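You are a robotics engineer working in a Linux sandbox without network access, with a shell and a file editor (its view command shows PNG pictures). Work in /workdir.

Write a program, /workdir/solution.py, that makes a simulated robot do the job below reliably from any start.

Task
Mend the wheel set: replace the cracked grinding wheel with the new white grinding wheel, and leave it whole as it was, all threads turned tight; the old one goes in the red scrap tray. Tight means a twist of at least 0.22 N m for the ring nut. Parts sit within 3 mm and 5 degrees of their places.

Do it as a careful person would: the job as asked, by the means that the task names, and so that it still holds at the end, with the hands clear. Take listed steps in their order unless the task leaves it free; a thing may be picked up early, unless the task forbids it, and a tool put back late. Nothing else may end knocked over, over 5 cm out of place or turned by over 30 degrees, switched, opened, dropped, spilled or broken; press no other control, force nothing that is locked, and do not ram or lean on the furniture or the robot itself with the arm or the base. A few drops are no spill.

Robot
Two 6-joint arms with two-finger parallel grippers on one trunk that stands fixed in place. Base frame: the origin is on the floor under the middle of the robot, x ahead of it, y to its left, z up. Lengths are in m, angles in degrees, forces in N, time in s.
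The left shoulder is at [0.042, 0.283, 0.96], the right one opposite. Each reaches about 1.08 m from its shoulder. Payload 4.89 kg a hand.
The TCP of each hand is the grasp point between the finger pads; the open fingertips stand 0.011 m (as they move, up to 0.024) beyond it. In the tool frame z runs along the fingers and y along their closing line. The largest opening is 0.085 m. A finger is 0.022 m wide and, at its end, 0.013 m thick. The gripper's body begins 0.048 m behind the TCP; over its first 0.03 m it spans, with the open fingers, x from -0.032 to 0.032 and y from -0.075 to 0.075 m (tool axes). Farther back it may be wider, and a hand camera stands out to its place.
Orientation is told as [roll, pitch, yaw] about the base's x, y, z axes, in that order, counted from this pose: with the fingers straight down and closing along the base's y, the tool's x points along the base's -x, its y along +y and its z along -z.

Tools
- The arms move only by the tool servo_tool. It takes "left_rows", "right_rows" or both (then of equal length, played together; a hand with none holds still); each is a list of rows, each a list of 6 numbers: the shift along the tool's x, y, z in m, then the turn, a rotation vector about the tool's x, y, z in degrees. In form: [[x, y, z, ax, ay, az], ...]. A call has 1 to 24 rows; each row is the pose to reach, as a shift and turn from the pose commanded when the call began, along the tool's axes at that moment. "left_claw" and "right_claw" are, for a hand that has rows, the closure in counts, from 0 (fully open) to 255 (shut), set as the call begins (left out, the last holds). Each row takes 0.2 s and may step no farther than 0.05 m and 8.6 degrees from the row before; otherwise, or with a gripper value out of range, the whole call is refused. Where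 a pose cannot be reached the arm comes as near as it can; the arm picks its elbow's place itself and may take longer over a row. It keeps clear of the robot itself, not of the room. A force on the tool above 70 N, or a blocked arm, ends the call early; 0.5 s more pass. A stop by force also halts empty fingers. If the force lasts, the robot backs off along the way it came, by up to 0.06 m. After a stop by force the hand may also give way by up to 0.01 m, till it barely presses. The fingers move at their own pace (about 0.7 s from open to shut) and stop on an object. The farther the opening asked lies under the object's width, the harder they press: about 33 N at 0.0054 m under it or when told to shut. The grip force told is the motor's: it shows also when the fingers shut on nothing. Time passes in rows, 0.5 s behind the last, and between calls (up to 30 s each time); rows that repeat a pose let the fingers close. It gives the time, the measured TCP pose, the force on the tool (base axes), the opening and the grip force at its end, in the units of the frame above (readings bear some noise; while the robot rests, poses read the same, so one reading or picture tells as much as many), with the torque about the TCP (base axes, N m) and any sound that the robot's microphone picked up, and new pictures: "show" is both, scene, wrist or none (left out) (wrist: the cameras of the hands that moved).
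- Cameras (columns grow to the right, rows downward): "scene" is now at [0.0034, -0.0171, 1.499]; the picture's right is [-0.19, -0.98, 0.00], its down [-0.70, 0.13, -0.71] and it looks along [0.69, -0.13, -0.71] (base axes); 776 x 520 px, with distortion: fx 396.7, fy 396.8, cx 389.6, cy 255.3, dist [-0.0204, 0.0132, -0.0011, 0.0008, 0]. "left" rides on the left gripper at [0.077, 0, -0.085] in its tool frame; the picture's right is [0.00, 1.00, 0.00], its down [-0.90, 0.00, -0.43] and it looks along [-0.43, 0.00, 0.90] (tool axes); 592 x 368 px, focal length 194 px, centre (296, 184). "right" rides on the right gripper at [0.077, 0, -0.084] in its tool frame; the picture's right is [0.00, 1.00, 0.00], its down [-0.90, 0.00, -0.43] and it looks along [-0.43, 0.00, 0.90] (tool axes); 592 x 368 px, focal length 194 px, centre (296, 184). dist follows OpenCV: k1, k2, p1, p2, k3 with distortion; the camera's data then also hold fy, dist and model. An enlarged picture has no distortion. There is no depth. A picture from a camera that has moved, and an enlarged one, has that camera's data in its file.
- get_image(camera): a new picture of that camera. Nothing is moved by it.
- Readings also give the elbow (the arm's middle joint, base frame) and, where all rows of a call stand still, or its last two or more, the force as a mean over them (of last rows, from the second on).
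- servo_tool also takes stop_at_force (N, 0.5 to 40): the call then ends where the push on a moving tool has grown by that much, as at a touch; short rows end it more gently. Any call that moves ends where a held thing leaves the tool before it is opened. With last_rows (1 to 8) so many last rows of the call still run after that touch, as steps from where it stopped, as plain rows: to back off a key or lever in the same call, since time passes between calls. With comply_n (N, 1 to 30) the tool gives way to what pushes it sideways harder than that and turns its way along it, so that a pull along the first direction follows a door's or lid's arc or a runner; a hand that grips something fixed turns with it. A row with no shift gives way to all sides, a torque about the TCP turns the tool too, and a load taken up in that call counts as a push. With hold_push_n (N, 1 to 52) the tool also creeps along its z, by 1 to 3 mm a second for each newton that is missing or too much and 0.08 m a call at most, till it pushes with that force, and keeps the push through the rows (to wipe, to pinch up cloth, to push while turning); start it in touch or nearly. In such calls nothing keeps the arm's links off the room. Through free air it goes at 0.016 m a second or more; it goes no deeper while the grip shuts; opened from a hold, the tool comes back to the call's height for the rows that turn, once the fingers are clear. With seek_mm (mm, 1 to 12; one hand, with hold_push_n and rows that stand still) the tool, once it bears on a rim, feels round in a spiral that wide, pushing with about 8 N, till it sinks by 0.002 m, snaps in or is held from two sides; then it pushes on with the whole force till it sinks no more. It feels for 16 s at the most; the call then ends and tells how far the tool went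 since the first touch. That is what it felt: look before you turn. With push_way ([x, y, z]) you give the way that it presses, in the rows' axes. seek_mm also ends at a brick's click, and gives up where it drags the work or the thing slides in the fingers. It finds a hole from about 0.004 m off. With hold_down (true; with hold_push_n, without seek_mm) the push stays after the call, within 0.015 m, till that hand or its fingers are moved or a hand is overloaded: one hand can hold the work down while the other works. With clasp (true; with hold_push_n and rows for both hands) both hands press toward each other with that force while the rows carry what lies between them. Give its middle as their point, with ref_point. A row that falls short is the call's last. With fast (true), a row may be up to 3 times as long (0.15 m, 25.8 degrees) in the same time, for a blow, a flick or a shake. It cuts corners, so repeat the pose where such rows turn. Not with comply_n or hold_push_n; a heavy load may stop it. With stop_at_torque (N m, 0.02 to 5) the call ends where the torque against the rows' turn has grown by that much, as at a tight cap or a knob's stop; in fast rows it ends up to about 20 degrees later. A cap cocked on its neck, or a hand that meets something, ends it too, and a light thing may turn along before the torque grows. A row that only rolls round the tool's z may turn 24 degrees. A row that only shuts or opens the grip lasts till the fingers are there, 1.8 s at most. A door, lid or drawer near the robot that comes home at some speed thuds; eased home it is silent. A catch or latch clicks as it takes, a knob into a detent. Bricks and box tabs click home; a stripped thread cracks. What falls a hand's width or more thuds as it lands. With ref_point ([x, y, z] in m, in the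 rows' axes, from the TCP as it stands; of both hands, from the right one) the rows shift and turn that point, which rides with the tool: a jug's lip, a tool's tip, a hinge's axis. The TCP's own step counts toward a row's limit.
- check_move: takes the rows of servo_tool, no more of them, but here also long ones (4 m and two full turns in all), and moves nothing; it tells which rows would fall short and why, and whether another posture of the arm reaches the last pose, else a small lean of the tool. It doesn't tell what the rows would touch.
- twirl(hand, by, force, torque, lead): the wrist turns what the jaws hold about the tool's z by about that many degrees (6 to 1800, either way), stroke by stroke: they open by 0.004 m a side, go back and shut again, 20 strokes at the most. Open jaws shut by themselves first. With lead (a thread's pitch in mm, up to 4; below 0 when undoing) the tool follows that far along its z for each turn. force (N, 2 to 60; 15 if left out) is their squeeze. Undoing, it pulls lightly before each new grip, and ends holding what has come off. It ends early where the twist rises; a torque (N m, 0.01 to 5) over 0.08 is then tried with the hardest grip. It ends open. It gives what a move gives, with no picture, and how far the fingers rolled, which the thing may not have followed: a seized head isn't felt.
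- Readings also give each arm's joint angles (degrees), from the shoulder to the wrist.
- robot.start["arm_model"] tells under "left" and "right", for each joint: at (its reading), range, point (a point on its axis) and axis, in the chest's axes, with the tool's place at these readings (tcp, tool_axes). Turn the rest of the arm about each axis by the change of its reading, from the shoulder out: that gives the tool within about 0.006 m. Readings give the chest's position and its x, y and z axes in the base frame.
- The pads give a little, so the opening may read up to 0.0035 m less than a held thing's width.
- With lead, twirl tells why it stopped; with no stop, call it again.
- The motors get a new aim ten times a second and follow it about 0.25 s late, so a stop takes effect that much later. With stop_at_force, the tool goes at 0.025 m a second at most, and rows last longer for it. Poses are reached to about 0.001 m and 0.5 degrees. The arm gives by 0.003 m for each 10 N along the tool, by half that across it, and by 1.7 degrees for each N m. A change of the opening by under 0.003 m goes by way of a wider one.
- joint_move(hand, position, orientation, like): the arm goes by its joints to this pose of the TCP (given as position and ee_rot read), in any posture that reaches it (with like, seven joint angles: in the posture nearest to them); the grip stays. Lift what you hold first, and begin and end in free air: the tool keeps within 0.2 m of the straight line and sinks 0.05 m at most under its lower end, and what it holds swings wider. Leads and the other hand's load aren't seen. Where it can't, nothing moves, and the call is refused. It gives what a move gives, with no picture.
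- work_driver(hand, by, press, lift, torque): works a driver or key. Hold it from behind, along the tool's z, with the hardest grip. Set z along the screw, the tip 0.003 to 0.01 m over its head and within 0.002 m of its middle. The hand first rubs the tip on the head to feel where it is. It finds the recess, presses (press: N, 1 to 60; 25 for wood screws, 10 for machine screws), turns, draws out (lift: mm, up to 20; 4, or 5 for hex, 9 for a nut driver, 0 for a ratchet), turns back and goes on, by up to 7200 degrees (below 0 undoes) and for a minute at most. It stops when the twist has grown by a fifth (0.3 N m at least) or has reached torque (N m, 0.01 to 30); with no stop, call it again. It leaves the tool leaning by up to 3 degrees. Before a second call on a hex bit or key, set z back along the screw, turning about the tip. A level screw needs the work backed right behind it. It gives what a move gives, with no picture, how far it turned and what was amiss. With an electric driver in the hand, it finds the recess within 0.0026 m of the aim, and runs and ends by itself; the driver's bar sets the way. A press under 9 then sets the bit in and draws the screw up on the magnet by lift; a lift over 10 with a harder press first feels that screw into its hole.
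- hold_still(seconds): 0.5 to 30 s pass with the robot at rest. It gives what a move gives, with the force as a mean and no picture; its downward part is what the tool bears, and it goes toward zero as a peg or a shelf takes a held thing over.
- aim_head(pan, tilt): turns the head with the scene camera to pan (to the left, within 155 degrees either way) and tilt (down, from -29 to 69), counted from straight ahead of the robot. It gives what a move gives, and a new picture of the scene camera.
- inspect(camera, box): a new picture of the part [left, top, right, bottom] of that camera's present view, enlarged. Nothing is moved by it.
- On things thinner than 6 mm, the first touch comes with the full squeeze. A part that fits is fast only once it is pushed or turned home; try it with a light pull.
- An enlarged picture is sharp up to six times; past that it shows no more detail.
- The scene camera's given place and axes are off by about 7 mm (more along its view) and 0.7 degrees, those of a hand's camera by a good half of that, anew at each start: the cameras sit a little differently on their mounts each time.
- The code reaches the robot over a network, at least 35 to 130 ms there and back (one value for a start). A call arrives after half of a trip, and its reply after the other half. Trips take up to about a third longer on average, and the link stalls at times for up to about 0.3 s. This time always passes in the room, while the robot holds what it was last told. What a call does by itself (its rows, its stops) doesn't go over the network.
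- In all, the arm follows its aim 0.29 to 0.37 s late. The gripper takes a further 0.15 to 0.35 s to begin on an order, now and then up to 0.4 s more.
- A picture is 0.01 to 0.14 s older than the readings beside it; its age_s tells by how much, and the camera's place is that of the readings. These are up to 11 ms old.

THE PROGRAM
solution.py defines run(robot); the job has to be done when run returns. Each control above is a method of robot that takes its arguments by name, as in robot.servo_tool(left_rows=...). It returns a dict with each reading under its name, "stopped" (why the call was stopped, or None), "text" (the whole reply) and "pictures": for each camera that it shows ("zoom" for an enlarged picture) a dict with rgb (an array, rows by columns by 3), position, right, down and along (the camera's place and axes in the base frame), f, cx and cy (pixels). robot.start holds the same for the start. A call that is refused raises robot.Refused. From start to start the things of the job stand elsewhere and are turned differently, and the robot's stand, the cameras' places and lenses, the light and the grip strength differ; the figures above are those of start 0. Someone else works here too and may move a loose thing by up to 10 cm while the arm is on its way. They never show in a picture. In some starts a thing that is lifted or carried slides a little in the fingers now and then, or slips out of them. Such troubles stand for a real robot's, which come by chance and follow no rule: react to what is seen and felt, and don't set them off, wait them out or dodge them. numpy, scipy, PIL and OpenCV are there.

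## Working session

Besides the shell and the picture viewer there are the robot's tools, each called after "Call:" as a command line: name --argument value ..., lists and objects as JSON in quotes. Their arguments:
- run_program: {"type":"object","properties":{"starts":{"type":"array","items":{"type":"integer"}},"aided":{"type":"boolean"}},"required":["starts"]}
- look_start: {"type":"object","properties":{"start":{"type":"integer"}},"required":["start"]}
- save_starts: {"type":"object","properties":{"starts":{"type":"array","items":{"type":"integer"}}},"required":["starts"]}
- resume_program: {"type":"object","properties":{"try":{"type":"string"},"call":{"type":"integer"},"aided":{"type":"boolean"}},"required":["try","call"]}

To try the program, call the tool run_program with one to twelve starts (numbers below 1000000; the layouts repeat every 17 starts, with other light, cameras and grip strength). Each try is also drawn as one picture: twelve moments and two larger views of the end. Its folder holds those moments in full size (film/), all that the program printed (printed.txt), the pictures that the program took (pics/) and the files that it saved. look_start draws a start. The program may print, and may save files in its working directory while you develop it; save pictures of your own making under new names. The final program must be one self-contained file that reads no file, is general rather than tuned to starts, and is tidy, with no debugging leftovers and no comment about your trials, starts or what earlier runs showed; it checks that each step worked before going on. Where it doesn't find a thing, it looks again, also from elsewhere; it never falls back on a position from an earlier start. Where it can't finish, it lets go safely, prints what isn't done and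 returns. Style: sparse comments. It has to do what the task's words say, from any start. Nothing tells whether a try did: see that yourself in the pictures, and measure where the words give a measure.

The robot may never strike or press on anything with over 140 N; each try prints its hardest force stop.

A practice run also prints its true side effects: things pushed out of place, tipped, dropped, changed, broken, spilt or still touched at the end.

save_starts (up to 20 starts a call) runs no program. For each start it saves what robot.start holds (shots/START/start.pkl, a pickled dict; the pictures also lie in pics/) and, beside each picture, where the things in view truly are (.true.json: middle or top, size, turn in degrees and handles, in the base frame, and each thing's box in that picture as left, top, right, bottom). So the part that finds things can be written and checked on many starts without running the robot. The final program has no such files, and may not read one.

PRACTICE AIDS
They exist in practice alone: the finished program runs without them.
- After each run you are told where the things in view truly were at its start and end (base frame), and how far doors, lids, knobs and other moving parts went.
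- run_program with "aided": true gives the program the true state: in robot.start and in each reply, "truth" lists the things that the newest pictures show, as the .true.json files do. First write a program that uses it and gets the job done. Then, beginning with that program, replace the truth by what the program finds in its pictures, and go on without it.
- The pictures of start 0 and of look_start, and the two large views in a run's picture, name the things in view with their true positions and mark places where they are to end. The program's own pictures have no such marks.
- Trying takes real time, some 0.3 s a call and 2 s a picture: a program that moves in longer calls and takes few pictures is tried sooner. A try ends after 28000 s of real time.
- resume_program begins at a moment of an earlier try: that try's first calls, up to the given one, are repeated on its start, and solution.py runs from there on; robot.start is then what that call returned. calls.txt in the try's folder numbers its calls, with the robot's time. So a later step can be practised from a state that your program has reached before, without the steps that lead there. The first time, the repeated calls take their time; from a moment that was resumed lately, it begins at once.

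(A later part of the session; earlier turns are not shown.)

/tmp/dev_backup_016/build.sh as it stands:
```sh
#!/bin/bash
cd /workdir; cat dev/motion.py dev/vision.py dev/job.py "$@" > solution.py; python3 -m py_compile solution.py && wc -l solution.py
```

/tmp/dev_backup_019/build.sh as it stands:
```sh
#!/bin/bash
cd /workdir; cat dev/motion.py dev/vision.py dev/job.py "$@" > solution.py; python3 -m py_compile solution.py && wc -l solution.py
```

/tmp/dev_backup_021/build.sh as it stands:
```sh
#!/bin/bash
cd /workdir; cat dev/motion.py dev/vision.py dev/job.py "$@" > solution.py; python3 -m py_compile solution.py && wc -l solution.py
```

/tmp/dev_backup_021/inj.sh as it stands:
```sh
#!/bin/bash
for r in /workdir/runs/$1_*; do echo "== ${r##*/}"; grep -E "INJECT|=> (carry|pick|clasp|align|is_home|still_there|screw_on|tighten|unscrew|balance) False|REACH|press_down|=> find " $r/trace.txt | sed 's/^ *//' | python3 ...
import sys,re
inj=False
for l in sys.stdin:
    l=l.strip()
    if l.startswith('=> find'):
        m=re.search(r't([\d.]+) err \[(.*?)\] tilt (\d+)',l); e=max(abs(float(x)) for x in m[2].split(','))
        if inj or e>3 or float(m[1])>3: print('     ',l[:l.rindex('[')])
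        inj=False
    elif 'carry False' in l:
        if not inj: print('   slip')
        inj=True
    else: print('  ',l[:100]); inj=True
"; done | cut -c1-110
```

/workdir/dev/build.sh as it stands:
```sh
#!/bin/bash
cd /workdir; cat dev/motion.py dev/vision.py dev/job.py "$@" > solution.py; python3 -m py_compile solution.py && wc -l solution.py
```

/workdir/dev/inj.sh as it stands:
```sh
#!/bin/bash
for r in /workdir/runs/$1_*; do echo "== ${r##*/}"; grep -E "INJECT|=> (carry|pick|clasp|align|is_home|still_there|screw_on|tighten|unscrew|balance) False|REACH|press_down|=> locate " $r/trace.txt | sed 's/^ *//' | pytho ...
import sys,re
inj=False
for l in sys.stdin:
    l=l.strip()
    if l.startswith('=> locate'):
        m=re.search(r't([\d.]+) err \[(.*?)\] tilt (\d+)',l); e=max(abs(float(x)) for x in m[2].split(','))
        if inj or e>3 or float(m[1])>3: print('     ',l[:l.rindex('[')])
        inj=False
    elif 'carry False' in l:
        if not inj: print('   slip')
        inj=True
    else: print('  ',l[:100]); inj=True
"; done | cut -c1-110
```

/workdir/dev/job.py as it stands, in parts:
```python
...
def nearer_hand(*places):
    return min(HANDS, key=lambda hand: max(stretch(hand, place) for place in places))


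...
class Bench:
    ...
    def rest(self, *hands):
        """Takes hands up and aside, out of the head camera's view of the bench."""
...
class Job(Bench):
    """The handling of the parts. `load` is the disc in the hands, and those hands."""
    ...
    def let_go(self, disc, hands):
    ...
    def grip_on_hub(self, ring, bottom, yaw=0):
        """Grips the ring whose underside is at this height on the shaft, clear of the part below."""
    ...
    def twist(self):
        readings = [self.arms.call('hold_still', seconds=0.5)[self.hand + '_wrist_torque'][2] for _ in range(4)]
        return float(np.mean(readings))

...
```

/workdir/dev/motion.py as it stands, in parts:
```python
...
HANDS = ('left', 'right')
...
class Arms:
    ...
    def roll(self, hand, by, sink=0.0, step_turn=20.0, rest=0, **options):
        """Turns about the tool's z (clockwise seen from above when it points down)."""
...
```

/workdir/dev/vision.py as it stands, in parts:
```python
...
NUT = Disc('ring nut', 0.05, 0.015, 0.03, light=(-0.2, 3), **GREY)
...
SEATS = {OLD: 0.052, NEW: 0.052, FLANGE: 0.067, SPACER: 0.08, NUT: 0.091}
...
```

Call:
run_program --starts '[78,71,72,74,76,80]' --aided true

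```text
start 78: the program ran to its end; ended at 988 s after 433 calls; force stops 0; side effects: none; picture: runs/033_start78/film.png
truly, at the start (base frame, m): wheel hub middle [0.818, -0.02, 0.791], turned -90.0 degrees; white grinding wheel middle [0.818, -0.26, 0.767], turned -90.0 degrees; wheel flange middle [0.818, -0.02, 0.793], turned -90.0 degrees; spacer ring middle [0.818, -0.02, 0.805], turned -90.0 degrees; ring nut middle [0.818, -0.02, 0.819], turned -90.0 degrees; cracked grinding wheel middle [0.818, -0.02, 0.779], turned -90.0 degrees; wheel scrap top [0.818, 0.24, 0.724], turned -90.0 degrees; red scrap tray middle [0.818, 0.24, 0.735], turned -90.0 degrees
truly, at the end (base frame, m): wheel hub middle [0.818, -0.02, 0.791], turned -93.0 degrees; white grinding wheel middle [0.818, -0.02, 0.779], turned -95.0 degrees; wheel flange middle [0.818, -0.02, 0.793], turned -86.0 degrees; spacer ring middle [0.818, -0.02, 0.805], turned -92.0 degrees; ring nut middle [0.818, -0.02, 0.819], turned -25.0 degrees; cracked grinding wheel middle [0.814, 0.238, 0.731], turned -88.0 degrees; wheel scrap top [0.818, 0.24, 0.724], turned -90.0 degrees
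The white wheel has slipped from the grip.
The white wheel is on, the ring nut is tight and the cracked wheel is in the tray.
calls 433 pics 87 time 987.9

start 71: the program ran to its end; ended at 1044 s after 452 calls; force stops 0; side effects: none; picture: runs/033_start71/film.png
truly, at the start (base frame, m): wheel hub middle [0.868, -0.07, 0.791], turned -90.0 degrees; white grinding wheel middle [0.868, -0.31, 0.767], turned -90.0 degrees; wheel flange middle [0.868, -0.07, 0.793], turned -90.0 degrees; spacer ring middle [0.868, -0.07, 0.805], turned -90.0 degrees; ring nut middle [0.868, -0.07, 0.819], turned -90.0 degrees; cracked grinding wheel middle [0.868, -0.07, 0.779], turned -90.0 degrees; wheel scrap top [0.868, 0.19, 0.724], turned -90.0 degrees
truly, at the end (base frame, m): wheel hub middle [0.868, -0.07, 0.791], turned -93.0 degrees; white grinding wheel middle [0.868, -0.07, 0.779], turned -102.0 degrees; wheel flange middle [0.868, -0.07, 0.793], turned -90.0 degrees; spacer ring middle [0.868, -0.07, 0.805], turned -78.0 degrees; ring nut middle [0.868, -0.07, 0.819], turned -42.0 degrees; cracked grinding wheel middle [0.869, 0.188, 0.731], turned -89.0 degrees; wheel scrap top [0.868, 0.19, 0.724], turned -90.0 degrees
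The white wheel has slipped from the grip.
The flange is not where it was seen.
The ring nut has slipped from the grip.
The white wheel is on, the ring nut is tight and the cracked wheel is in the tray.
calls 452 pics 100 time 1043.4

start 72: the program ran to its end; ended at 1019 s after 448 calls; force stops 0; side effects: none; picture: runs/033_start72/film.png
truly, at the start (base frame, m): wheel hub middle [0.718, -0.02, 0.791], turned -90.0 degrees; white grinding wheel middle [0.718, -0.26, 0.767], turned -90.0 degrees; wheel flange middle [0.718, -0.02, 0.793], turned -90.0 degrees; spacer ring middle [0.718, -0.02, 0.805], turned -90.0 degrees; ring nut middle [0.718, -0.02, 0.819], turned -90.0 degrees; cracked grinding wheel middle [0.718, -0.02, 0.779], turned -90.0 degrees; wheel scrap top [0.718, 0.24, 0.724], turned -90.0 degrees; red scrap tray middle [0.718, 0.24, 0.735], turned -90.0 degrees
truly, at the end (base frame, m): wheel hub middle [0.718, -0.02, 0.791], turned -93.0 degrees; white grinding wheel middle [0.718, -0.02, 0.779], turned -94.0 degrees; wheel flange middle [0.718, -0.02, 0.793], turned -92.0 degrees; spacer ring middle [0.718, -0.02, 0.805], turned -138.0 degrees; ring nut middle [0.718, -0.02, 0.819], turned -30.0 degrees; cracked grinding wheel middle [0.718, 0.247, 0.731], turned -89.0 degrees; wheel scrap top [0.718, 0.24, 0.724], turned -90.0 degrees; red scrap tray middle [0.718, 0.24, 0.735], turned -90.0 degrees
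The white wheel has slipped from the grip.
The spacer ring is not where it was seen.
The white wheel is on, the ring nut is tight and the cracked wheel is in the tray.
calls 448 pics 93 time 1019.0

start 74: the program ran to its end; ended at 1077 s after 466 calls; force stops 0; side effects: none; picture: runs/033_start74/film.png
truly, at the start (base frame, m): wheel hub middle [0.768, 0.08, 0.791], turned -90.0 degrees; white grinding wheel middle [0.768, -0.16, 0.767], turned -90.0 degrees; wheel flange middle [0.768, 0.08, 0.793], turned -90.0 degrees; spacer ring middle [0.768, 0.08, 0.805], turned -90.0 degrees; ring nut middle [0.768, 0.08, 0.819], turned -90.0 degrees; cracked grinding wheel middle [0.768, 0.08, 0.779], turned -90.0 degrees; wheel scrap top [0.768, 0.34, 0.724], turned -90.0 degrees; red scrap tray middle [0.768, 0.34, 0.735], turned -90.0 degrees
truly, at the end (base frame, m): wheel hub middle [0.768, 0.08, 0.791], turned -93.0 degrees; white grinding wheel middle [0.768, 0.08, 0.779], turned -93.0 degrees; wheel flange middle [0.768, 0.08, 0.793], turned -91.0 degrees; spacer ring middle [0.768, 0.08, 0.805], turned -91.0 degrees; ring nut middle [0.768, 0.08, 0.819], turned -28.0 degrees; cracked grinding wheel middle [0.766, 0.336, 0.731], turned -87.0 degrees; wheel scrap top [0.768, 0.34, 0.724], turned -90.0 degrees; red scrap tray middle [0.768, 0.34, 0.735], turned -90.0 degrees
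The white wheel has slipped from the grip.
The white wheel is on, the ring nut is tight and the cracked wheel is in the tray.
calls 466 pics 92 time 1076.5

start 76: the program ran to its end; ended at 1022 s after 453 calls; force stops 0; side effects: none; picture: runs/033_start76/film.png
truly, at the start (base frame, m): wheel hub middle [0.868, -0.07, 0.791], turned -90.0 degrees; white grinding wheel middle [0.868, -0.31, 0.767], turned -90.0 degrees; wheel flange middle [0.868, -0.07, 0.793], turned -90.0 degrees; spacer ring middle [0.868, -0.07, 0.805], turned -90.0 degrees; ring nut middle [0.868, -0.07, 0.819], turned -90.0 degrees; cracked grinding wheel middle [0.868, -0.07, 0.779], turned -90.0 degrees; wheel scrap top [0.868, 0.19, 0.724], turned -90.0 degrees
truly, at the end (base frame, m): wheel hub middle [0.868, -0.07, 0.791], turned -93.0 degrees; white grinding wheel middle [0.868, -0.07, 0.779], turned -93.0 degrees; wheel flange middle [0.868, -0.07, 0.793], turned -90.0 degrees; spacer ring middle [0.868, -0.07, 0.805], turned -90.0 degrees; ring nut middle [0.868, -0.07, 0.819], turned -26.0 degrees; cracked grinding wheel middle [0.862, 0.19, 0.731], turned -89.0 degrees; wheel scrap top [0.868, 0.19, 0.724], turned -90.0 degrees
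The white wheel has slipped from the grip.
The white wheel is on, the ring nut is tight and the cracked wheel is in the tray.
calls 453 pics 86 time 1021.5

start 80: the program ran to its end; ended at 988 s after 463 calls; force stops 0; side effects: none; picture: runs/033_start80/film.png
truly, at the start (base frame, m): wheel hub middle [0.768, 0.03, 0.791], turned -90.0 degrees; white grinding wheel middle [0.768, -0.21, 0.767], turned -90.0 degrees; wheel flange middle [0.768, 0.03, 0.793], turned -90.0 degrees; spacer ring middle [0.768, 0.03, 0.805], turned -90.0 degrees; ring nut middle [0.768, 0.03, 0.819], turned -90.0 degrees; cracked grinding wheel middle [0.768, 0.03, 0.779], turned -90.0 degrees; wheel scrap top [0.768, 0.29, 0.724], turned -90.0 degrees
truly, at the end (base frame, m): wheel hub middle [0.768, 0.03, 0.791], turned -93.0 degrees; white grinding wheel middle [0.768, 0.03, 0.779], turned -93.0 degrees; wheel flange middle [0.768, 0.03, 0.793], turned -90.0 degrees; spacer ring middle [0.768, 0.03, 0.805], turned -90.0 degrees; ring nut middle [0.768, 0.03, 0.819], turned -30.0 degrees; cracked grinding wheel middle [0.768, 0.292, 0.731], turned -88.0 degrees; wheel scrap top [0.768, 0.29, 0.724], turned -90.0 degrees; red scrap tray middle [0.768, 0.29, 0.735], turned -90.0 degrees
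The white wheel has slipped from the grip.
The white wheel is on, the ring nut is tight and the cracked wheel is in the tray.
calls 463 pics 85 time 988.1
```

```bash
cd /workdir; dev/inj.sh 033; for r in runs/033_*; do echo $r; grep -A40 -m1 "INJECT" $r/trace.txt | grep -E "nudge|^ *locate" | head -7 | sed 's/^ *//' | cut -c1-120; done
```

```text
== 033_start71
   slip
      => locate [0.8341, -0.2104, 0.7373] t7.1 err [1.1, -0.4, 0.3] tilt 7 
   => still_there False
   => pick False
      => locate [0.742, -0.416, 0.7261] t0.0 err [1.0, -1.0, 0.1] tilt 0 
   slip
      => locate [0.7917, -0.182, 0.7271] t0.0 err [0.7, -1.0, 0.1] tilt 0 
== 033_start72
   INJECT carry white wheel row 18 of 28
      => locate [0.6118, -0.078, 0.7384] t7.8 err [-1.2, 0.0, 0.4] tilt 8 
   => still_there False
   => pick False
      => locate [0.6037, -0.233, 0.7254] t0.0 err [-1.3, 0.0, 0.4] tilt 0 
== 033_start74
   INJECT carry white wheel row 8 of 26
      => locate [0.7155, -0.072, 0.7494] t17.2 err [-0.5, 0.0, 0.4] tilt 17 
== 033_start76
   INJECT carry white wheel row 17 of 26
      => locate [0.7572, -0.143, 0.7386] t8.0 err [-0.8, -1.0, 0.6] tilt 8 
== 033_start78
   slip
      => locate [0.7716, -0.1723, 0.7494] t17.0 err [-0.4, -1.3, 0.4] tilt 17 
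== 033_start80
   INJECT carry white wheel row 14 of 26
      => locate [0.6771, -0.0723, 0.7414] t2.2 err [0.1, 0.7, -0.6] tilt 2 
runs/033_start71
runs/033_start72
locate white wheel
nudge cracked wheel ([0.7181, 0.2524, 0.7316] t0.2, 0.6430) err [0.1, 5.4, 0.6] tilt 0
nudge flange ([0.582, -0.3057, 0.7264] t0.0, 0.6565) err [-7.0, -4.7, 0.4] tilt 0
nudge spacer ring ([0.5338, -0.2277, 0.7254] t0.0, 0.8366) err [-8.2, -2.7, 0.4] tilt 0
nudge white wheel ([0.6111, -0.078, 0.7384] t7.8, 0.7936) err [-1.9, -0.0, 0.4] tilt 8
runs/033_start74
locate white wheel
nudge cracked wheel ([0.7682, 0.3338, 0.7314] t0.2, 0.5321) err [2.2, -2.2, 0.4] tilt 0
nudge flange ([0.6044, -0.2322, 0.7262] t0.0, 0.6420) err [1.4, 4.8, 0.2] tilt 0
nudge spacer ring ([0.6283, -0.1534, 0.7252] t0.0, 0.7735) err [0.3, 3.6, 0.2] tilt 0
nudge white wheel ([0.7158, -0.0726, 0.7494] t17.2, 0.4784) err [-0.2, -0.6, 0.4] tilt 17
runs/033_start76
locate white wheel
nudge cracked wheel ([0.8582, 0.1922, 0.7316] t0.1, 0.6553) err [-3.8, 2.2, 0.6] tilt 0
nudge flange ([0.7207, -0.31, 0.7263] t0.0, 0.6448) err [-3.3, -4.0, 0.3] tilt 0
nudge spacer ring ([0.6822, 0.0846, 0.7253] t0.0, 0.7509) err [-5.8, 1.6, 0.3] tilt 0
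nudge white wheel ([0.7583, -0.1428, 0.7386] t8.0, 0.5642) err [0.3, -0.8, 0.6] tilt 8
runs/033_start78
runs/033_start80
locate white wheel
nudge cracked wheel ([0.7703, 0.2972, 0.7313] t0.1, 0.6580) err [2.3, 5.2, 0.3] tilt 0
nudge flange ([0.5914, 0.1971, 0.7261] t0.0, 0.6052) err [-1.6, 3.1, 0.1] tilt 0
nudge spacer ring ([0.5856, -0.1763, 0.7251] t0.0, 0.7939) err [-6.4, -1.3, 0.1] tilt 0
nudge white wheel ([0.6778, -0.0743, 0.7414] t2.2, 0.6494) err [0.8, -1.3, -0.6] tilt 2
```

```bash
cd /workdir; dev/build.sh; python3 dev/lint.py; awk 'length>120' solution.py; grep -n -i -E "truth|practice|pickle|open\(|_INJ|start [0-9]" solution.py; grep -n "#" solution.py; cp solution.py dev/solution_034.py; md5sum solution.py
```

```text
1352 solution.py
undefined []
unused globals [None, '_', 'run']
unused attrs {'yellow'}
sag {'poses'}
outline {'ups'}
718:    def in_the_open(self, disc):
731:            if other is not disc and other in self.poses and self.in_the_open(other):
29:# Heights over the bench: on the hub, on the white wheel's stand, in the tray, and of a TCP that clears them all.
31:# The bench is free from FRONT before the hub to BACK behind it, where the instruction card stands.
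325:# Heights of the parts' undersides over the bench when they sit on the hub.
665:        # The cracked wheel is no rival: in shade the white one looks as grey.
703:            # Other bright metal can pass for the nut.
1965e36f7d9c014d6151498ec2f6c527  solution.py
```

Call:
run_program --starts '[124,125,126,127,128,129,130,131,132,133,134,135]'

```text
start 124: the program ran to its end; ended at 902 s after 398 calls; force stops 0; side effects: none; picture: runs/034_start124/film.png
truly, at the start (base frame, m): wheel hub middle [0.768, -0.12, 0.791], turned -90.0 degrees; white grinding wheel middle [0.768, -0.36, 0.767], turned -90.0 degrees; wheel flange middle [0.768, -0.12, 0.793], turned -90.0 degrees; spacer ring middle [0.768, -0.12, 0.805], turned -90.0 degrees; ring nut middle [0.768, -0.12, 0.819], turned -90.0 degrees; cracked grinding wheel middle [0.768, -0.12, 0.779], turned -90.0 degrees; wheel scrap top [0.768, 0.14, 0.724], turned -90.0 degrees; red scrap tray middle [0.768, 0.14, 0.735], turned -90.0 degrees
truly, at the end (base frame, m): wheel hub middle [0.768, -0.12, 0.791], turned -93.0 degrees; white grinding wheel middle [0.768, -0.12, 0.779], turned -93.0 degrees; wheel flange middle [0.768, -0.12, 0.793], turned -90.0 degrees; spacer ring middle [0.768, -0.12, 0.805], turned -90.0 degrees; ring nut middle [0.768, -0.12, 0.819], turned -29.0 degrees; cracked grinding wheel middle [0.765, 0.136, 0.731], turned -88.0 degrees; wheel scrap top [0.768, 0.14, 0.724], turned -90.0 degrees
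The white wheel is on, the ring nut is tight and the cracked wheel is in the tray.

start 125: the program ran to its end; ended at 947 s after 435 calls; force stops 0; side effects: none; picture: runs/034_start125/film.png
truly, at the start (base frame, m): wheel hub middle [0.768, 0.08, 0.791], turned -90.0 degrees; white grinding wheel middle [0.768, -0.16, 0.767], turned -90.0 degrees; wheel flange middle [0.768, 0.08, 0.793], turned -90.0 degrees; spacer ring middle [0.768, 0.08, 0.805], turned -90.0 degrees; ring nut middle [0.768, 0.08, 0.819], turned -90.0 degrees; cracked grinding wheel middle [0.768, 0.08, 0.779], turned -90.0 degrees; wheel scrap top [0.768, 0.34, 0.724], turned -90.0 degrees; red scrap tray middle [0.768, 0.34, 0.735], turned -90.0 degrees
truly, at the end (base frame, m): wheel hub middle [0.768, 0.08, 0.791], turned -93.0 degrees; white grinding wheel middle [0.768, 0.08, 0.779], turned -94.0 degrees; wheel flange middle [0.768, 0.08, 0.793], turned -90.0 degrees; spacer ring middle [0.768, 0.08, 0.805], turned -90.0 degrees; ring nut middle [0.768, 0.08, 0.819], turned -29.0 degrees; cracked grinding wheel middle [0.766, 0.337, 0.731], turned -88.0 degrees; wheel scrap top [0.768, 0.34, 0.724], turned -90.0 degrees; red scrap tray middle [0.768, 0.34, 0.735], turned -90.0 degrees
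The white wheel is on, the ring nut is tight and the cracked wheel is in the tray.

start 126: the program ran to its end; ended at 1073 s after 477 calls; force stops 0; side effects: none; picture: runs/034_start126/film.png
truly, at the start (base frame, m): wheel hub middle [0.868, -0.07, 0.791], turned -90.0 degrees; white grinding wheel middle [0.868, -0.31, 0.767], turned -90.0 degrees; wheel flange middle [0.868, -0.07, 0.793], turned -90.0 degrees; spacer ring middle [0.868, -0.07, 0.805], turned -90.0 degrees; ring nut middle [0.868, -0.07, 0.819], turned -90.0 degrees; cracked grinding wheel middle [0.868, -0.07, 0.779], turned -90.0 degrees; wheel scrap top [0.868, 0.19, 0.724], turned -90.0 degrees
truly, at the end (base frame, m): wheel hub middle [0.868, -0.07, 0.791], turned -93.0 degrees; white grinding wheel middle [0.868, -0.07, 0.779], turned -94.0 degrees; wheel flange middle [0.868, -0.07, 0.793], turned -90.0 degrees; spacer ring middle [0.868, -0.07, 0.805], turned -90.0 degrees; ring nut middle [0.868, -0.07, 0.819], turned -29.0 degrees; cracked grinding wheel middle [0.87, 0.187, 0.731], turned -88.0 degrees; wheel scrap top [0.868, 0.19, 0.724], turned -90.0 degrees
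The white wheel has slipped from the grip.
The white wheel has slipped from the grip.
The ring nut is not where it was seen.
The white wheel is on, the ring nut is tight and the cracked wheel is in the tray.

start 127: the program ran to its end; ended at 995 s after 450 calls; force stops 0; side effects: none; picture: runs/034_start127/film.png
truly, at the start (base frame, m): wheel hub middle [0.868, -0.07, 0.791], turned -90.0 degrees; white grinding wheel middle [0.868, -0.31, 0.767], turned -90.0 degrees; wheel flange middle [0.868, -0.07, 0.793], turned -90.0 degrees; spacer ring middle [0.868, -0.07, 0.805], turned -90.0 degrees; ring nut middle [0.868, -0.07, 0.819], turned -90.0 degrees; cracked grinding wheel middle [0.868, -0.07, 0.779], turned -90.0 degrees; wheel scrap top [0.868, 0.19, 0.724], turned -90.0 degrees
truly, at the end (base frame, m): wheel hub middle [0.868, -0.07, 0.791], turned -93.0 degrees; white grinding wheel middle [0.868, -0.07, 0.779], turned -93.0 degrees; wheel flange middle [0.868, -0.07, 0.793], turned -90.0 degrees; spacer ring middle [0.868, -0.07, 0.805], turned -90.0 degrees; ring nut middle [0.868, -0.07, 0.819], turned -33.0 degrees; cracked grinding wheel middle [0.866, 0.189, 0.731], turned -88.0 degrees; wheel scrap top [0.868, 0.19, 0.724], turned -90.0 degrees
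The white wheel is on, the ring nut is tight and the cracked wheel is in the tray.

start 128: the program ran to its end; ended at 1143 s after 521 calls; force stops 0; side effects: none; picture: runs/034_start128/film.png
truly, at the start (base frame, m): wheel hub middle [0.718, -0.02, 0.791], turned -90.0 degrees; white grinding wheel middle [0.718, -0.26, 0.767], turned -90.0 degrees; wheel flange middle [0.718, -0.02, 0.793], turned -90.0 degrees; spacer ring middle [0.718, -0.02, 0.805], turned -90.0 degrees; ring nut middle [0.718, -0.02, 0.819], turned -90.0 degrees; cracked grinding wheel middle [0.718, -0.02, 0.779], turned -90.0 degrees; wheel scrap top [0.718, 0.24, 0.724], turned -90.0 degrees; red scrap tray middle [0.718, 0.24, 0.735], turned -90.0 degrees
truly, at the end (base frame, m): wheel hub middle [0.718, -0.02, 0.791], turned -93.0 degrees; white grinding wheel middle [0.718, -0.02, 0.779], turned -95.0 degrees; wheel flange middle [0.718, -0.02, 0.793], turned -85.0 degrees; spacer ring middle [0.718, -0.02, 0.805], turned -91.0 degrees; ring nut middle [0.718, -0.02, 0.819], turned -51.0 degrees; cracked grinding wheel middle [0.714, 0.245, 0.731], turned -90.0 degrees; wheel scrap top [0.718, 0.24, 0.724], turned -90.0 degrees; red scrap tray middle [0.718, 0.24, 0.735], turned -90.0 degrees
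The white wheel has slipped from the grip.
The white wheel is not where it was seen.
The ring nut has slipped from the grip.
The ring nut has slipped from the grip.
The white wheel is on, the ring nut is tight and the cracked wheel is in the tray.

start 129: the program ran to its end; ended at 923 s after 403 calls; force stops 0; side effects: none; picture: runs/034_start129/film.png
truly, at the start (base frame, m): wheel hub middle [0.818, -0.02, 0.791], turned -90.0 degrees; white grinding wheel middle [0.818, -0.26, 0.767], turned -90.0 degrees; wheel flange middle [0.818, -0.02, 0.793], turned -90.0 degrees; spacer ring middle [0.818, -0.02, 0.805], turned -90.0 degrees; ring nut middle [0.818, -0.02, 0.819], turned -90.0 degrees; cracked grinding wheel middle [0.818, -0.02, 0.779], turned -90.0 degrees; wheel scrap top [0.818, 0.24, 0.724], turned -90.0 degrees; red scrap tray middle [0.818, 0.24, 0.735], turned -90.0 degrees
truly, at the end (base frame, m): wheel hub middle [0.818, -0.02, 0.791], turned -93.0 degrees; white grinding wheel middle [0.818, -0.02, 0.779], turned -93.0 degrees; wheel flange middle [0.818, -0.02, 0.793], turned -90.0 degrees; spacer ring middle [0.818, -0.02, 0.805], turned -90.0 degrees; ring nut middle [0.818, -0.02, 0.819], turned -27.0 degrees; cracked grinding wheel middle [0.818, 0.24, 0.731], turned -88.0 degrees; wheel scrap top [0.818, 0.24, 0.724], turned -90.0 degrees
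The white wheel is on, the ring nut is tight and the cracked wheel is in the tray.

start 130: the program ran to its end; ended at 899 s after 412 calls; force stops 0; side effects: none; picture: runs/034_start130/film.png
truly, at the start (base frame, m): wheel hub middle [0.718, -0.07, 0.791], turned -90.0 degrees; white grinding wheel middle [0.718, -0.31, 0.767], turned -90.0 degrees; wheel flange middle [0.718, -0.07, 0.793], turned -90.0 degrees; spacer ring middle [0.718, -0.07, 0.805], turned -90.0 degrees; ring nut middle [0.718, -0.07, 0.819], turned -90.0 degrees; cracked grinding wheel middle [0.718, -0.07, 0.779], turned -90.0 degrees; wheel scrap top [0.718, 0.19, 0.724], turned -90.0 degrees; red scrap tray middle [0.718, 0.19, 0.735], turned -90.0 degrees
truly, at the end (base frame, m): wheel hub middle [0.718, -0.07, 0.791], turned -93.0 degrees; white grinding wheel middle [0.718, -0.07, 0.779], turned -91.0 degrees; wheel flange middle [0.718, -0.07, 0.793], turned -89.0 degrees; spacer ring middle [0.718, -0.07, 0.805], turned -89.0 degrees; ring nut middle [0.718, -0.07, 0.819], turned -44.0 degrees; cracked grinding wheel middle [0.716, 0.187, 0.731], turned -88.0 degrees; wheel scrap top [0.718, 0.19, 0.724], turned -90.0 degrees; red scrap tray middle [0.718, 0.19, 0.735], turned -90.0 degrees
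The white wheel is on, the ring nut is tight and the cracked wheel is in the tray.

start 131: the program ran to its end; ended at 1050 s after 445 calls; force stops 0; side effects: none; picture: runs/034_start131/film.png
truly, at the start (base frame, m): wheel hub middle [0.768, 0.03, 0.791], turned -90.0 degrees; white grinding wheel middle [0.768, -0.21, 0.767], turned -90.0 degrees; wheel flange middle [0.768, 0.03, 0.793], turned -90.0 degrees; spacer ring middle [0.768, 0.03, 0.805], turned -90.0 degrees; ring nut middle [0.768, 0.03, 0.819], turned -90.0 degrees; cracked grinding wheel middle [0.768, 0.03, 0.779], turned -90.0 degrees; wheel scrap top [0.768, 0.29, 0.724], turned -90.0 degrees; red scrap tray middle [0.768, 0.29, 0.735], turned -90.0 degrees
truly, at the end (base frame, m): wheel hub middle [0.768, 0.03, 0.791], turned -93.0 degrees; white grinding wheel middle [0.768, 0.03, 0.779], turned -96.0 degrees; wheel flange middle [0.768, 0.03, 0.793], turned -90.0 degrees; spacer ring middle [0.768, 0.03, 0.805], turned -90.0 degrees; ring nut middle [0.768, 0.03, 0.819], turned -26.0 degrees; cracked grinding wheel middle [0.762, 0.291, 0.731], turned -88.0 degrees; wheel scrap top [0.768, 0.29, 0.724], turned -90.0 degrees; red scrap tray middle [0.768, 0.29, 0.735], turned -90.0 degrees
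The cracked wheel has slipped from the grip.
The white wheel has slipped from the grip.
The flange has slipped from the grip.
The white wheel is on, the ring nut is tight and the cracked wheel is in the tray.

start 132: the program ran to its end; ended at 900 s after 381 calls; force stops 0; side effects: none; picture: runs/034_start132/film.png
truly, at the start (base frame, m): wheel hub middle [0.868, 0.03, 0.791], turned -90.0 degrees; white grinding wheel middle [0.868, -0.21, 0.767], turned -90.0 degrees; wheel flange middle [0.868, 0.03, 0.793], turned -90.0 degrees; spacer ring middle [0.868, 0.03, 0.805], turned -90.0 degrees; ring nut middle [0.868, 0.03, 0.819], turned -90.0 degrees; cracked grinding wheel middle [0.868, 0.03, 0.779], turned -90.0 degrees; wheel scrap top [0.868, 0.29, 0.724], turned -90.0 degrees; red scrap tray middle [0.868, 0.29, 0.735], turned -90.0 degrees
truly, at the end (base frame, m): wheel hub middle [0.868, 0.03, 0.791], turned -93.0 degrees; white grinding wheel middle [0.868, 0.03, 0.779], turned -93.0 degrees; wheel flange middle [0.868, 0.03, 0.793], turned -92.0 degrees; spacer ring middle [0.868, 0.03, 0.805], turned -92.0 degrees; ring nut middle [0.868, 0.03, 0.819], turned -42.0 degrees; cracked grinding wheel middle [0.863, 0.291, 0.731], turned -89.0 degrees; wheel scrap top [0.868, 0.29, 0.724], turned -90.0 degrees
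The white wheel is on, the ring nut is tight and the cracked wheel is in the tray.

start 133: the program ran to its end; ended at 1092 s after 476 calls; force stops 0; side effects: none; picture: runs/034_start133/film.png
truly, at the start (base frame, m): wheel hub middle [0.768, 0.03, 0.791], turned -90.0 degrees; white grinding wheel middle [0.768, -0.21, 0.767], turned -90.0 degrees; wheel flange middle [0.768, 0.03, 0.793], turned -90.0 degrees; spacer ring middle [0.768, 0.03, 0.805], turned -90.0 degrees; ring nut middle [0.768, 0.03, 0.819], turned -90.0 degrees; cracked grinding wheel middle [0.768, 0.03, 0.779], turned -90.0 degrees; wheel scrap top [0.768, 0.29, 0.724], turned -90.0 degrees; red scrap tray middle [0.768, 0.29, 0.735], turned -90.0 degrees
truly, at the end (base frame, m): wheel hub middle [0.768, 0.03, 0.791], turned -93.0 degrees; white grinding wheel middle [0.768, 0.03, 0.779], turned -95.0 degrees; wheel flange middle [0.768, 0.03, 0.793], turned -91.0 degrees; spacer ring middle [0.768, 0.03, 0.805], turned -86.0 degrees; ring nut middle [0.768, 0.03, 0.819], turned -34.0 degrees; cracked grinding wheel middle [0.768, 0.29, 0.731], turned -88.0 degrees; wheel scrap top [0.768, 0.29, 0.724], turned -90.0 degrees; red scrap tray middle [0.768, 0.29, 0.735], turned -90.0 degrees
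The flange has slipped from the grip.
The white wheel is not where it was seen.
The white wheel is on, the ring nut is tight and the cracked wheel is in the tray.

start 134: the program ran to its end; ended at 943 s after 428 calls; force stops 0; side effects: none; picture: runs/034_start134/film.png
truly, at the start (base frame, m): wheel hub middle [0.768, -0.02, 0.791], turned -90.0 degrees; white grinding wheel middle [0.768, -0.26, 0.767], turned -90.0 degrees; wheel flange middle [0.768, -0.02, 0.793], turned -90.0 degrees; spacer ring middle [0.768, -0.02, 0.805], turned -90.0 degrees; ring nut middle [0.768, -0.02, 0.819], turned -90.0 degrees; cracked grinding wheel middle [0.768, -0.02, 0.779], turned -90.0 degrees; wheel scrap top [0.768, 0.24, 0.724], turned -90.0 degrees; red scrap tray middle [0.768, 0.24, 0.735], turned -90.0 degrees
truly, at the end (base frame, m): wheel hub middle [0.768, -0.02, 0.791], turned -93.0 degrees; white grinding wheel middle [0.768, -0.02, 0.779], turned -92.0 degrees; wheel flange middle [0.768, -0.02, 0.793], turned -90.0 degrees; spacer ring middle [0.768, -0.02, 0.805], turned -87.0 degrees; ring nut middle [0.768, -0.02, 0.819], turned -29.0 degrees; cracked grinding wheel middle [0.766, 0.238, 0.731], turned -88.0 degrees; wheel scrap top [0.768, 0.24, 0.724], turned -90.0 degrees; red scrap tray middle [0.768, 0.24, 0.735], turned -90.0 degrees
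The spacer ring is not where it was seen.
The white wheel is on, the ring nut is tight and the cracked wheel is in the tray.

start 135: the program ran to its end; ended at 1054 s after 474 calls; force stops 0; side effects: none; picture: runs/034_start135/film.png
truly, at the start (base frame, m): wheel hub middle [0.868, -0.07, 0.791], turned -90.0 degrees; white grinding wheel middle [0.868, -0.31, 0.767], turned -90.0 degrees; wheel flange middle [0.868, -0.07, 0.793], turned -90.0 degrees; spacer ring middle [0.868, -0.07, 0.805], turned -90.0 degrees; ring nut middle [0.868, -0.07, 0.819], turned -90.0 degrees; cracked grinding wheel middle [0.868, -0.07, 0.779], turned -90.0 degrees; wheel scrap top [0.868, 0.19, 0.724], turned -90.0 degrees; red scrap tray middle [0.868, 0.19, 0.735], turned -90.0 degrees
truly, at the end (base frame, m): wheel hub middle [0.868, -0.07, 0.791], turned -93.0 degrees; white grinding wheel middle [0.868, -0.07, 0.779], turned -93.0 degrees; wheel flange middle [0.868, -0.07, 0.793], turned -88.0 degrees; spacer ring middle [0.868, -0.07, 0.805], turned -89.0 degrees; ring nut middle [0.868, -0.07, 0.819], turned -28.0 degrees; cracked grinding wheel middle [0.866, 0.189, 0.731], turned -87.0 degrees; wheel scrap top [0.868, 0.19, 0.724], turned -90.0 degrees
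The clasp on the cracked wheel did not hold.
The cracked wheel is not where it was seen.
The white wheel is on, the ring nut is tight and the cracked wheel is in the tray.
```

```bash
cd /workdir; ls runs/034_start128 runs/034_start128/film; tail -32 runs/034_start128/calls.txt | cut -c1-220; python3 - <<'E'
import cv2, glob, numpy as np
ims=[]
for s in range(124,136):
    fs=sorted(glob.glob(f'/workdir/runs/034_start{s}/pics/*zoom*.png'))
    im=cv2.imread(fs[-1]); im=cv2.resize(im,(480,int(im.shape[0]*480/im.shape[1])),interpolation=cv2.INTER_AREA); cv2.putText(im,str(s),(4,18),0,0.6,(0,255,255),2); ims.append(im)
h=max(i.shape[0] for i in ims); W=np.zeros((h*4,480*3,3),np.uint8)
for j,i in enumerate(ims): W[j//3*h:j//3*h+i.shape[0], j%3*480:j%3*480+480]=i
cv2.imwrite('/tmp/ends.png',W)
E
```

```text
runs/034_start128:
calls.txt
film
film.png
pics
printed.txt
solution.py

runs/034_start128/film:
00_0s.png
01_43s.png
02_90s.png
03_146s.png
04_230s.png
05_343s.png
06_496s.png
07_584s.png
08_719s.png
09_852s.png
10_991s.png
11_1143s.png
490 1096.4 s hold_still
491 1097.7 s servo_tool
492 1098.7 s hold_still
493 1099.8 s hold_still
494 1100.8 s hold_still
495 1101.9 s hold_still
496 1103.1 s servo_tool
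497 1104.2 s hold_still
498 1105.2 s hold_still
499 1106.3 s hold_still
500 1107.4 s hold_still
501 1108.6 s servo_tool
502 1109.7 s hold_still
503 1110.8 s hold_still
504 1111.8 s hold_still
505 1112.9 s hold_still
506 1114.4 s servo_tool
507 1115.6 s servo_tool
508 1116.5 s servo_tool
509 1118.8 s servo_tool
510 1120.2 s servo_tool
511 1122.2 s servo_tool
512 1123.1 s servo_tool
513 1126.6 s servo_tool
514 1126.7 s get_image
515 1126.9 s inspect
516 1131.9 s servo_tool
517 1133.1 s servo_tool
518 1133.2 s get_image
519 1136.9 s servo_tool
520 1137.0 s get_image
521 1143.4 s servo_tool
```

View /workdir/runs/034_start128/film.png

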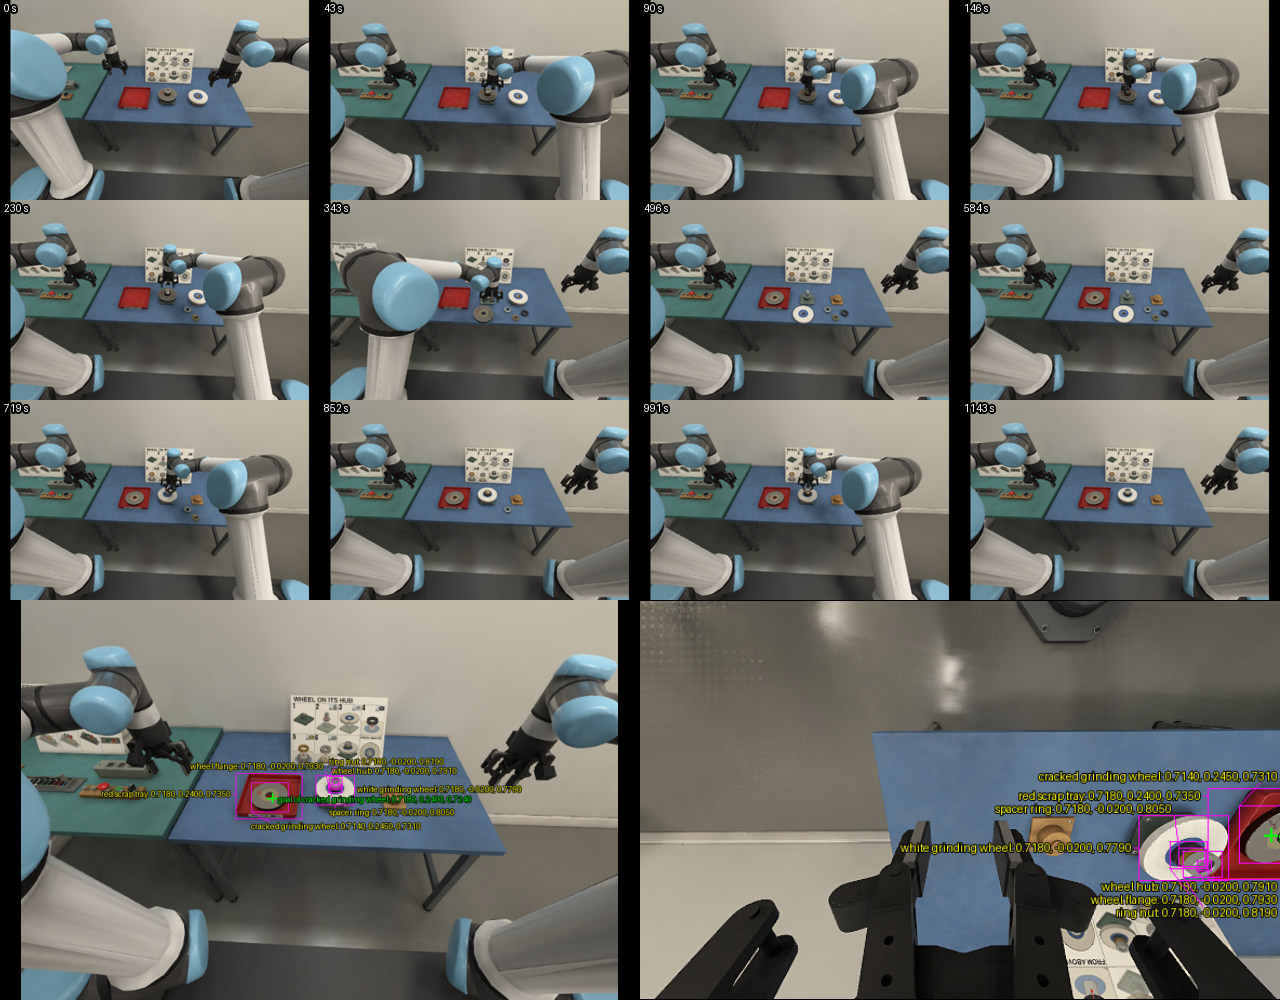

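View /tmp/ends.png

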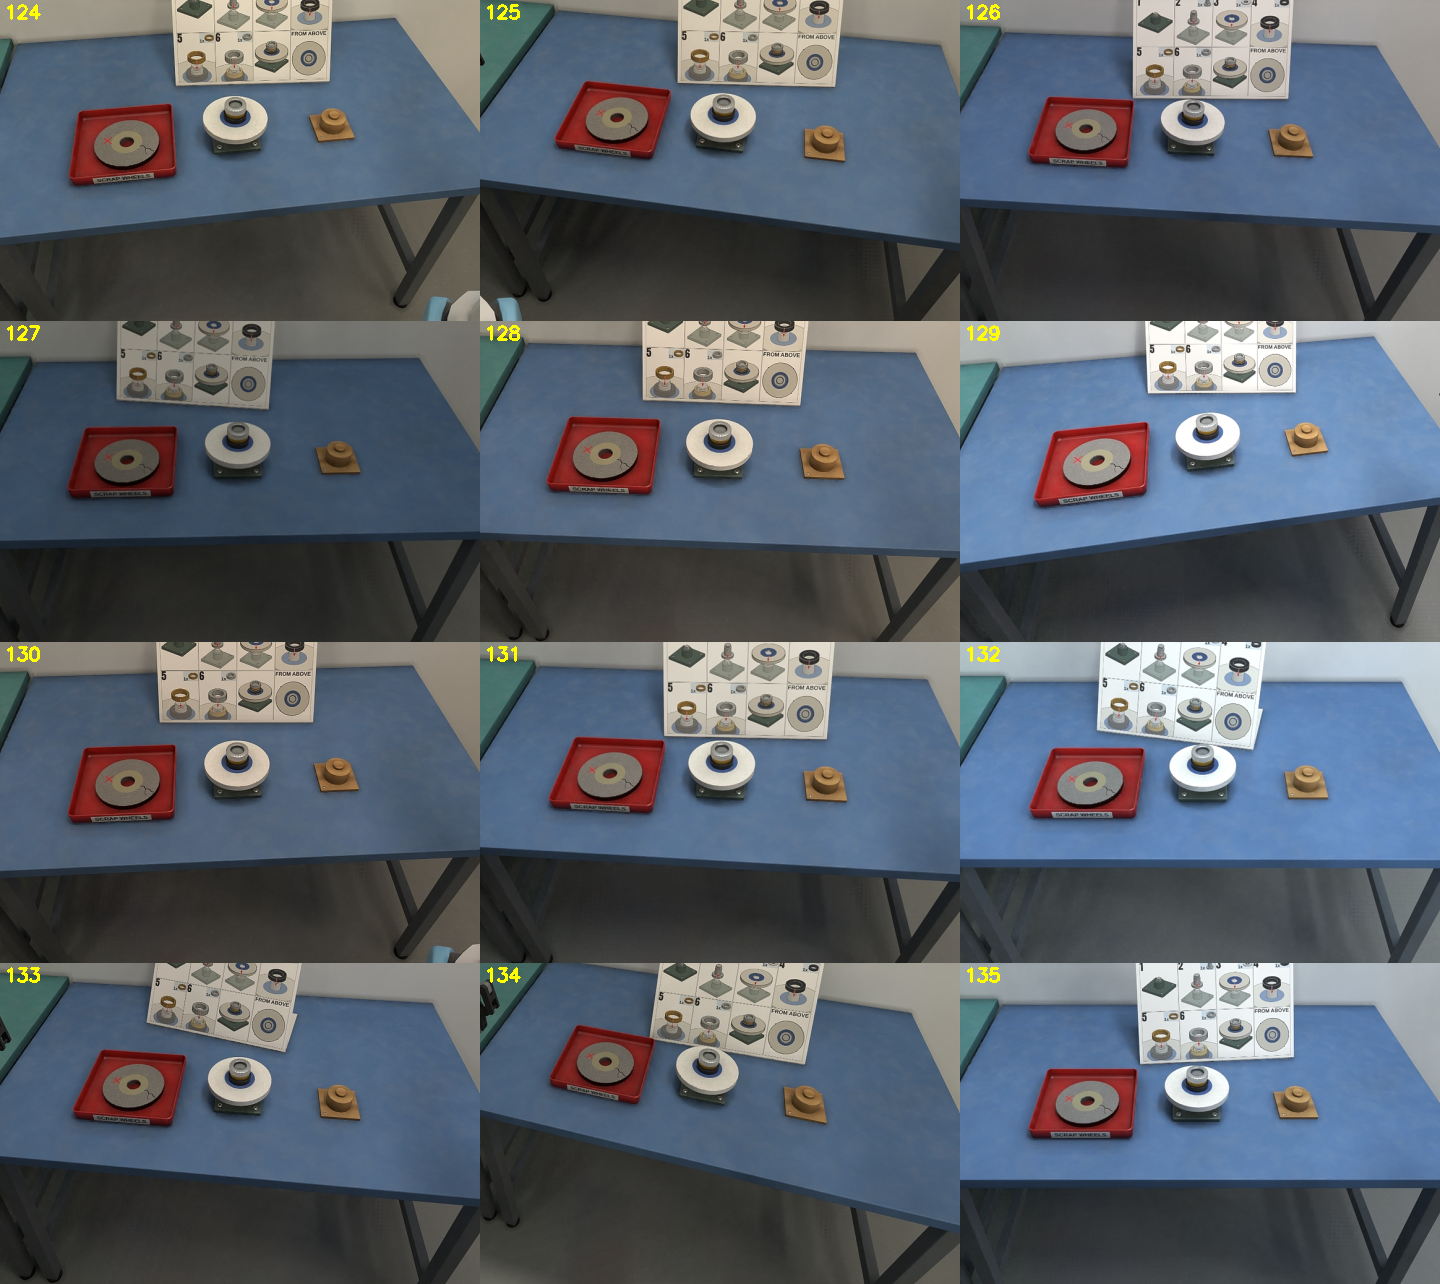

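```bash
cd /workdir; cat > dev/measure.py <<'E'


# ---- practice only: measures the twist at which the nut of a finished try breaks loose ----
def run(robot):
    job = Job(robot); arms = job.arms
    truth = {t['name']: t for t in robot.get_image(camera='scene')['truth']}
    job.hub, job.top = np.array(truth['ring nut']['centre'][:2]), 0.7196
    job.hand = hand = nearer_hand(job.hub)
    if not job.grip_on_hub(NUT, job.top + SEATS[NUT], -60):
        print('no grip'); return
    idle, out = job.twist(), []
    for _ in range(26):
        arms.roll(hand, -1.5, rest=2); out.append(round(idle - arms.last[hand + '_wrist_torque'][2], 2))
    print('undo torque', out, 'peak', max(out))
    job.let_go(NUT, [hand]); job.rest(*HANDS)
E
dev/build.sh dev/measure.py
```

```text
1367 solution.py
```

Call:
resume_program --try "034_start131" --call 445 --aided true

```text
start 131: the program ran to its end; ended at 1059 s after 9 calls; force stops 0; side effects: sound wheel on the floor; picture: runs/035_start131/film.png
truly, at the start (base frame, m): wheel hub middle [0.768, 0.03, 0.791], turned -90.0 degrees; white grinding wheel middle [0.768, -0.21, 0.767], turned -90.0 degrees; wheel flange middle [0.768, 0.03, 0.793], turned -90.0 degrees; spacer ring middle [0.768, 0.03, 0.805], turned -90.0 degrees; ring nut middle [0.768, 0.03, 0.819], turned -90.0 degrees; cracked grinding wheel middle [0.768, 0.03, 0.779], turned -90.0 degrees; wheel scrap top [0.768, 0.29, 0.724], turned -90.0 degrees; red scrap tray middle [0.768, 0.29, 0.735], turned -90.0 degrees
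truly, at the end (base frame, m): wheel hub middle [0.768, 0.03, 0.791], turned -90.0 degrees; white grinding wheel middle [0.487, -0.227, 0.007], turned -87.0 degrees; wheel flange middle [0.592, 0.179, 0.726], turned -87.0 degrees; spacer ring middle [0.594, -0.176, 0.725], turned -87.0 degrees; ring nut middle [0.662, -0.126, 0.727], turned 152.0 degrees; cracked grinding wheel middle [0.757, 0.293, 0.731], turned -87.0 degrees; wheel scrap top [0.768, 0.29, 0.724], turned -90.0 degrees; leaflet middle [1.027, -0.02, 0.853], turned -88.0 degrees; red scrap tray middle [0.768, 0.29, 0.735], turned -90.0 degrees
no grip
```

Call:
resume_program --try "034_start128" --call 521 --aided true

```text
start 128: the program ran to its end; ended at 1156 s after 9 calls; force stops 0; side effects: none; picture: runs/036_start128/film.png
truly, at the start (base frame, m): wheel hub middle [0.718, -0.02, 0.791], turned -90.0 degrees; white grinding wheel middle [0.718, -0.26, 0.767], turned -90.0 degrees; wheel flange middle [0.718, -0.02, 0.793], turned -90.0 degrees; spacer ring middle [0.718, -0.02, 0.805], turned -90.0 degrees; ring nut middle [0.718, -0.02, 0.819], turned -90.0 degrees; cracked grinding wheel middle [0.718, -0.02, 0.779], turned -90.0 degrees; wheel scrap top [0.718, 0.24, 0.724], turned -90.0 degrees; red scrap tray middle [0.718, 0.24, 0.735], turned -90.0 degrees
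truly, at the end (base frame, m): wheel hub middle [0.718, -0.02, 0.791], turned -90.0 degrees; white grinding wheel middle [0.704, -0.254, 0.771], turned -100.0 degrees; wheel flange middle [0.558, -0.351, 0.726], turned -87.0 degrees; spacer ring middle [0.544, -0.225, 0.725], turned -88.0 degrees; ring nut middle [0.617, -0.175, 0.727], turned 150.0 degrees; cracked grinding wheel middle [0.57, 0.006, 0.727], turned -88.0 degrees; wheel scrap top [0.721, 0.248, 0.724], turned -92.0 degrees; red scrap tray middle [0.721, 0.248, 0.735], turned -92.0 degrees; leaflet middle [1.023, -0.026, 0.853], turned -91.0 degrees
no grip
```

```bash
cd /workdir; cp dev/solution_034.py solution.py; ls runs/035_start131 runs/035_start131/film runs/034_start131/film; for p in "034_start131 035_start131" "034_start128 036_start128"; do set -- $p; echo "== $p"; wc -l runs/$1/calls.txt runs/$2/calls.txt; head -3 runs/$2/calls.txt; diff <(cut -c1-200 runs/$1/calls.txt) <(cut -c1-200 runs/$2/calls.txt) | head -12; grep -v -E "s (servo_tool|get_image|inspect|hold_still)$" runs/$1/calls.txt | head -20; done
```

```text
runs/034_start131/film:
00_0s.png
01_46s.png
02_93s.png
03_149s.png
04_226s.png
05_343s.png
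06_448s.png
07_562s.png
08_659s.png
09_776s.png
10_917s.png
11_1050s.png

runs/035_start131:
calls.txt
film
film.png
pics
printed.txt
solution.py

runs/035_start131/film:
00_0s.png
01_40s.png
02_85s.png
03_123s.png
04_180s.png
05_256s.png
06_326s.png
07_463s.png
08_648s.png
09_804s.png
10_944s.png
11_1059s.png
== 034_start131 035_start131
  445 runs/034_start131/calls.txt
  454 runs/035_start131/calls.txt
  899 total
1 2.5 s servo_tool
2 2.5 s get_image
3 8.1 s servo_tool
6,445c6,454
< 6 13.8 s get_image
< 7 18.9 s servo_tool
< 8 19.0 s get_image
< 9 24.4 s servo_tool
< 10 24.5 s get_image
< 11 31.3 s servo_tool
< 12 34.6 s servo_tool
< 13 34.7 s get_image
< 14 40.2 s servo_tool
< 15 40.3 s get_image
< 16 45.5 s servo_tool
== 034_start128 036_start128
  521 runs/034_start128/calls.txt
  530 runs/036_start128/calls.txt
 1051 total
1 1.9 s servo_tool
2 2.0 s get_image
3 7.3 s servo_tool
8,521c8,530
< 8 18.1 s get_image
< 9 23.1 s servo_tool
< 10 23.2 s get_image
< 11 28.8 s servo_tool
< 12 32.1 s servo_tool
< 13 32.2 s get_image
< 14 37.8 s servo_tool
< 15 37.9 s get_image
< 16 43.1 s servo_tool
< 17 43.1 s get_image
< 18 48.6 s servo_tool
```

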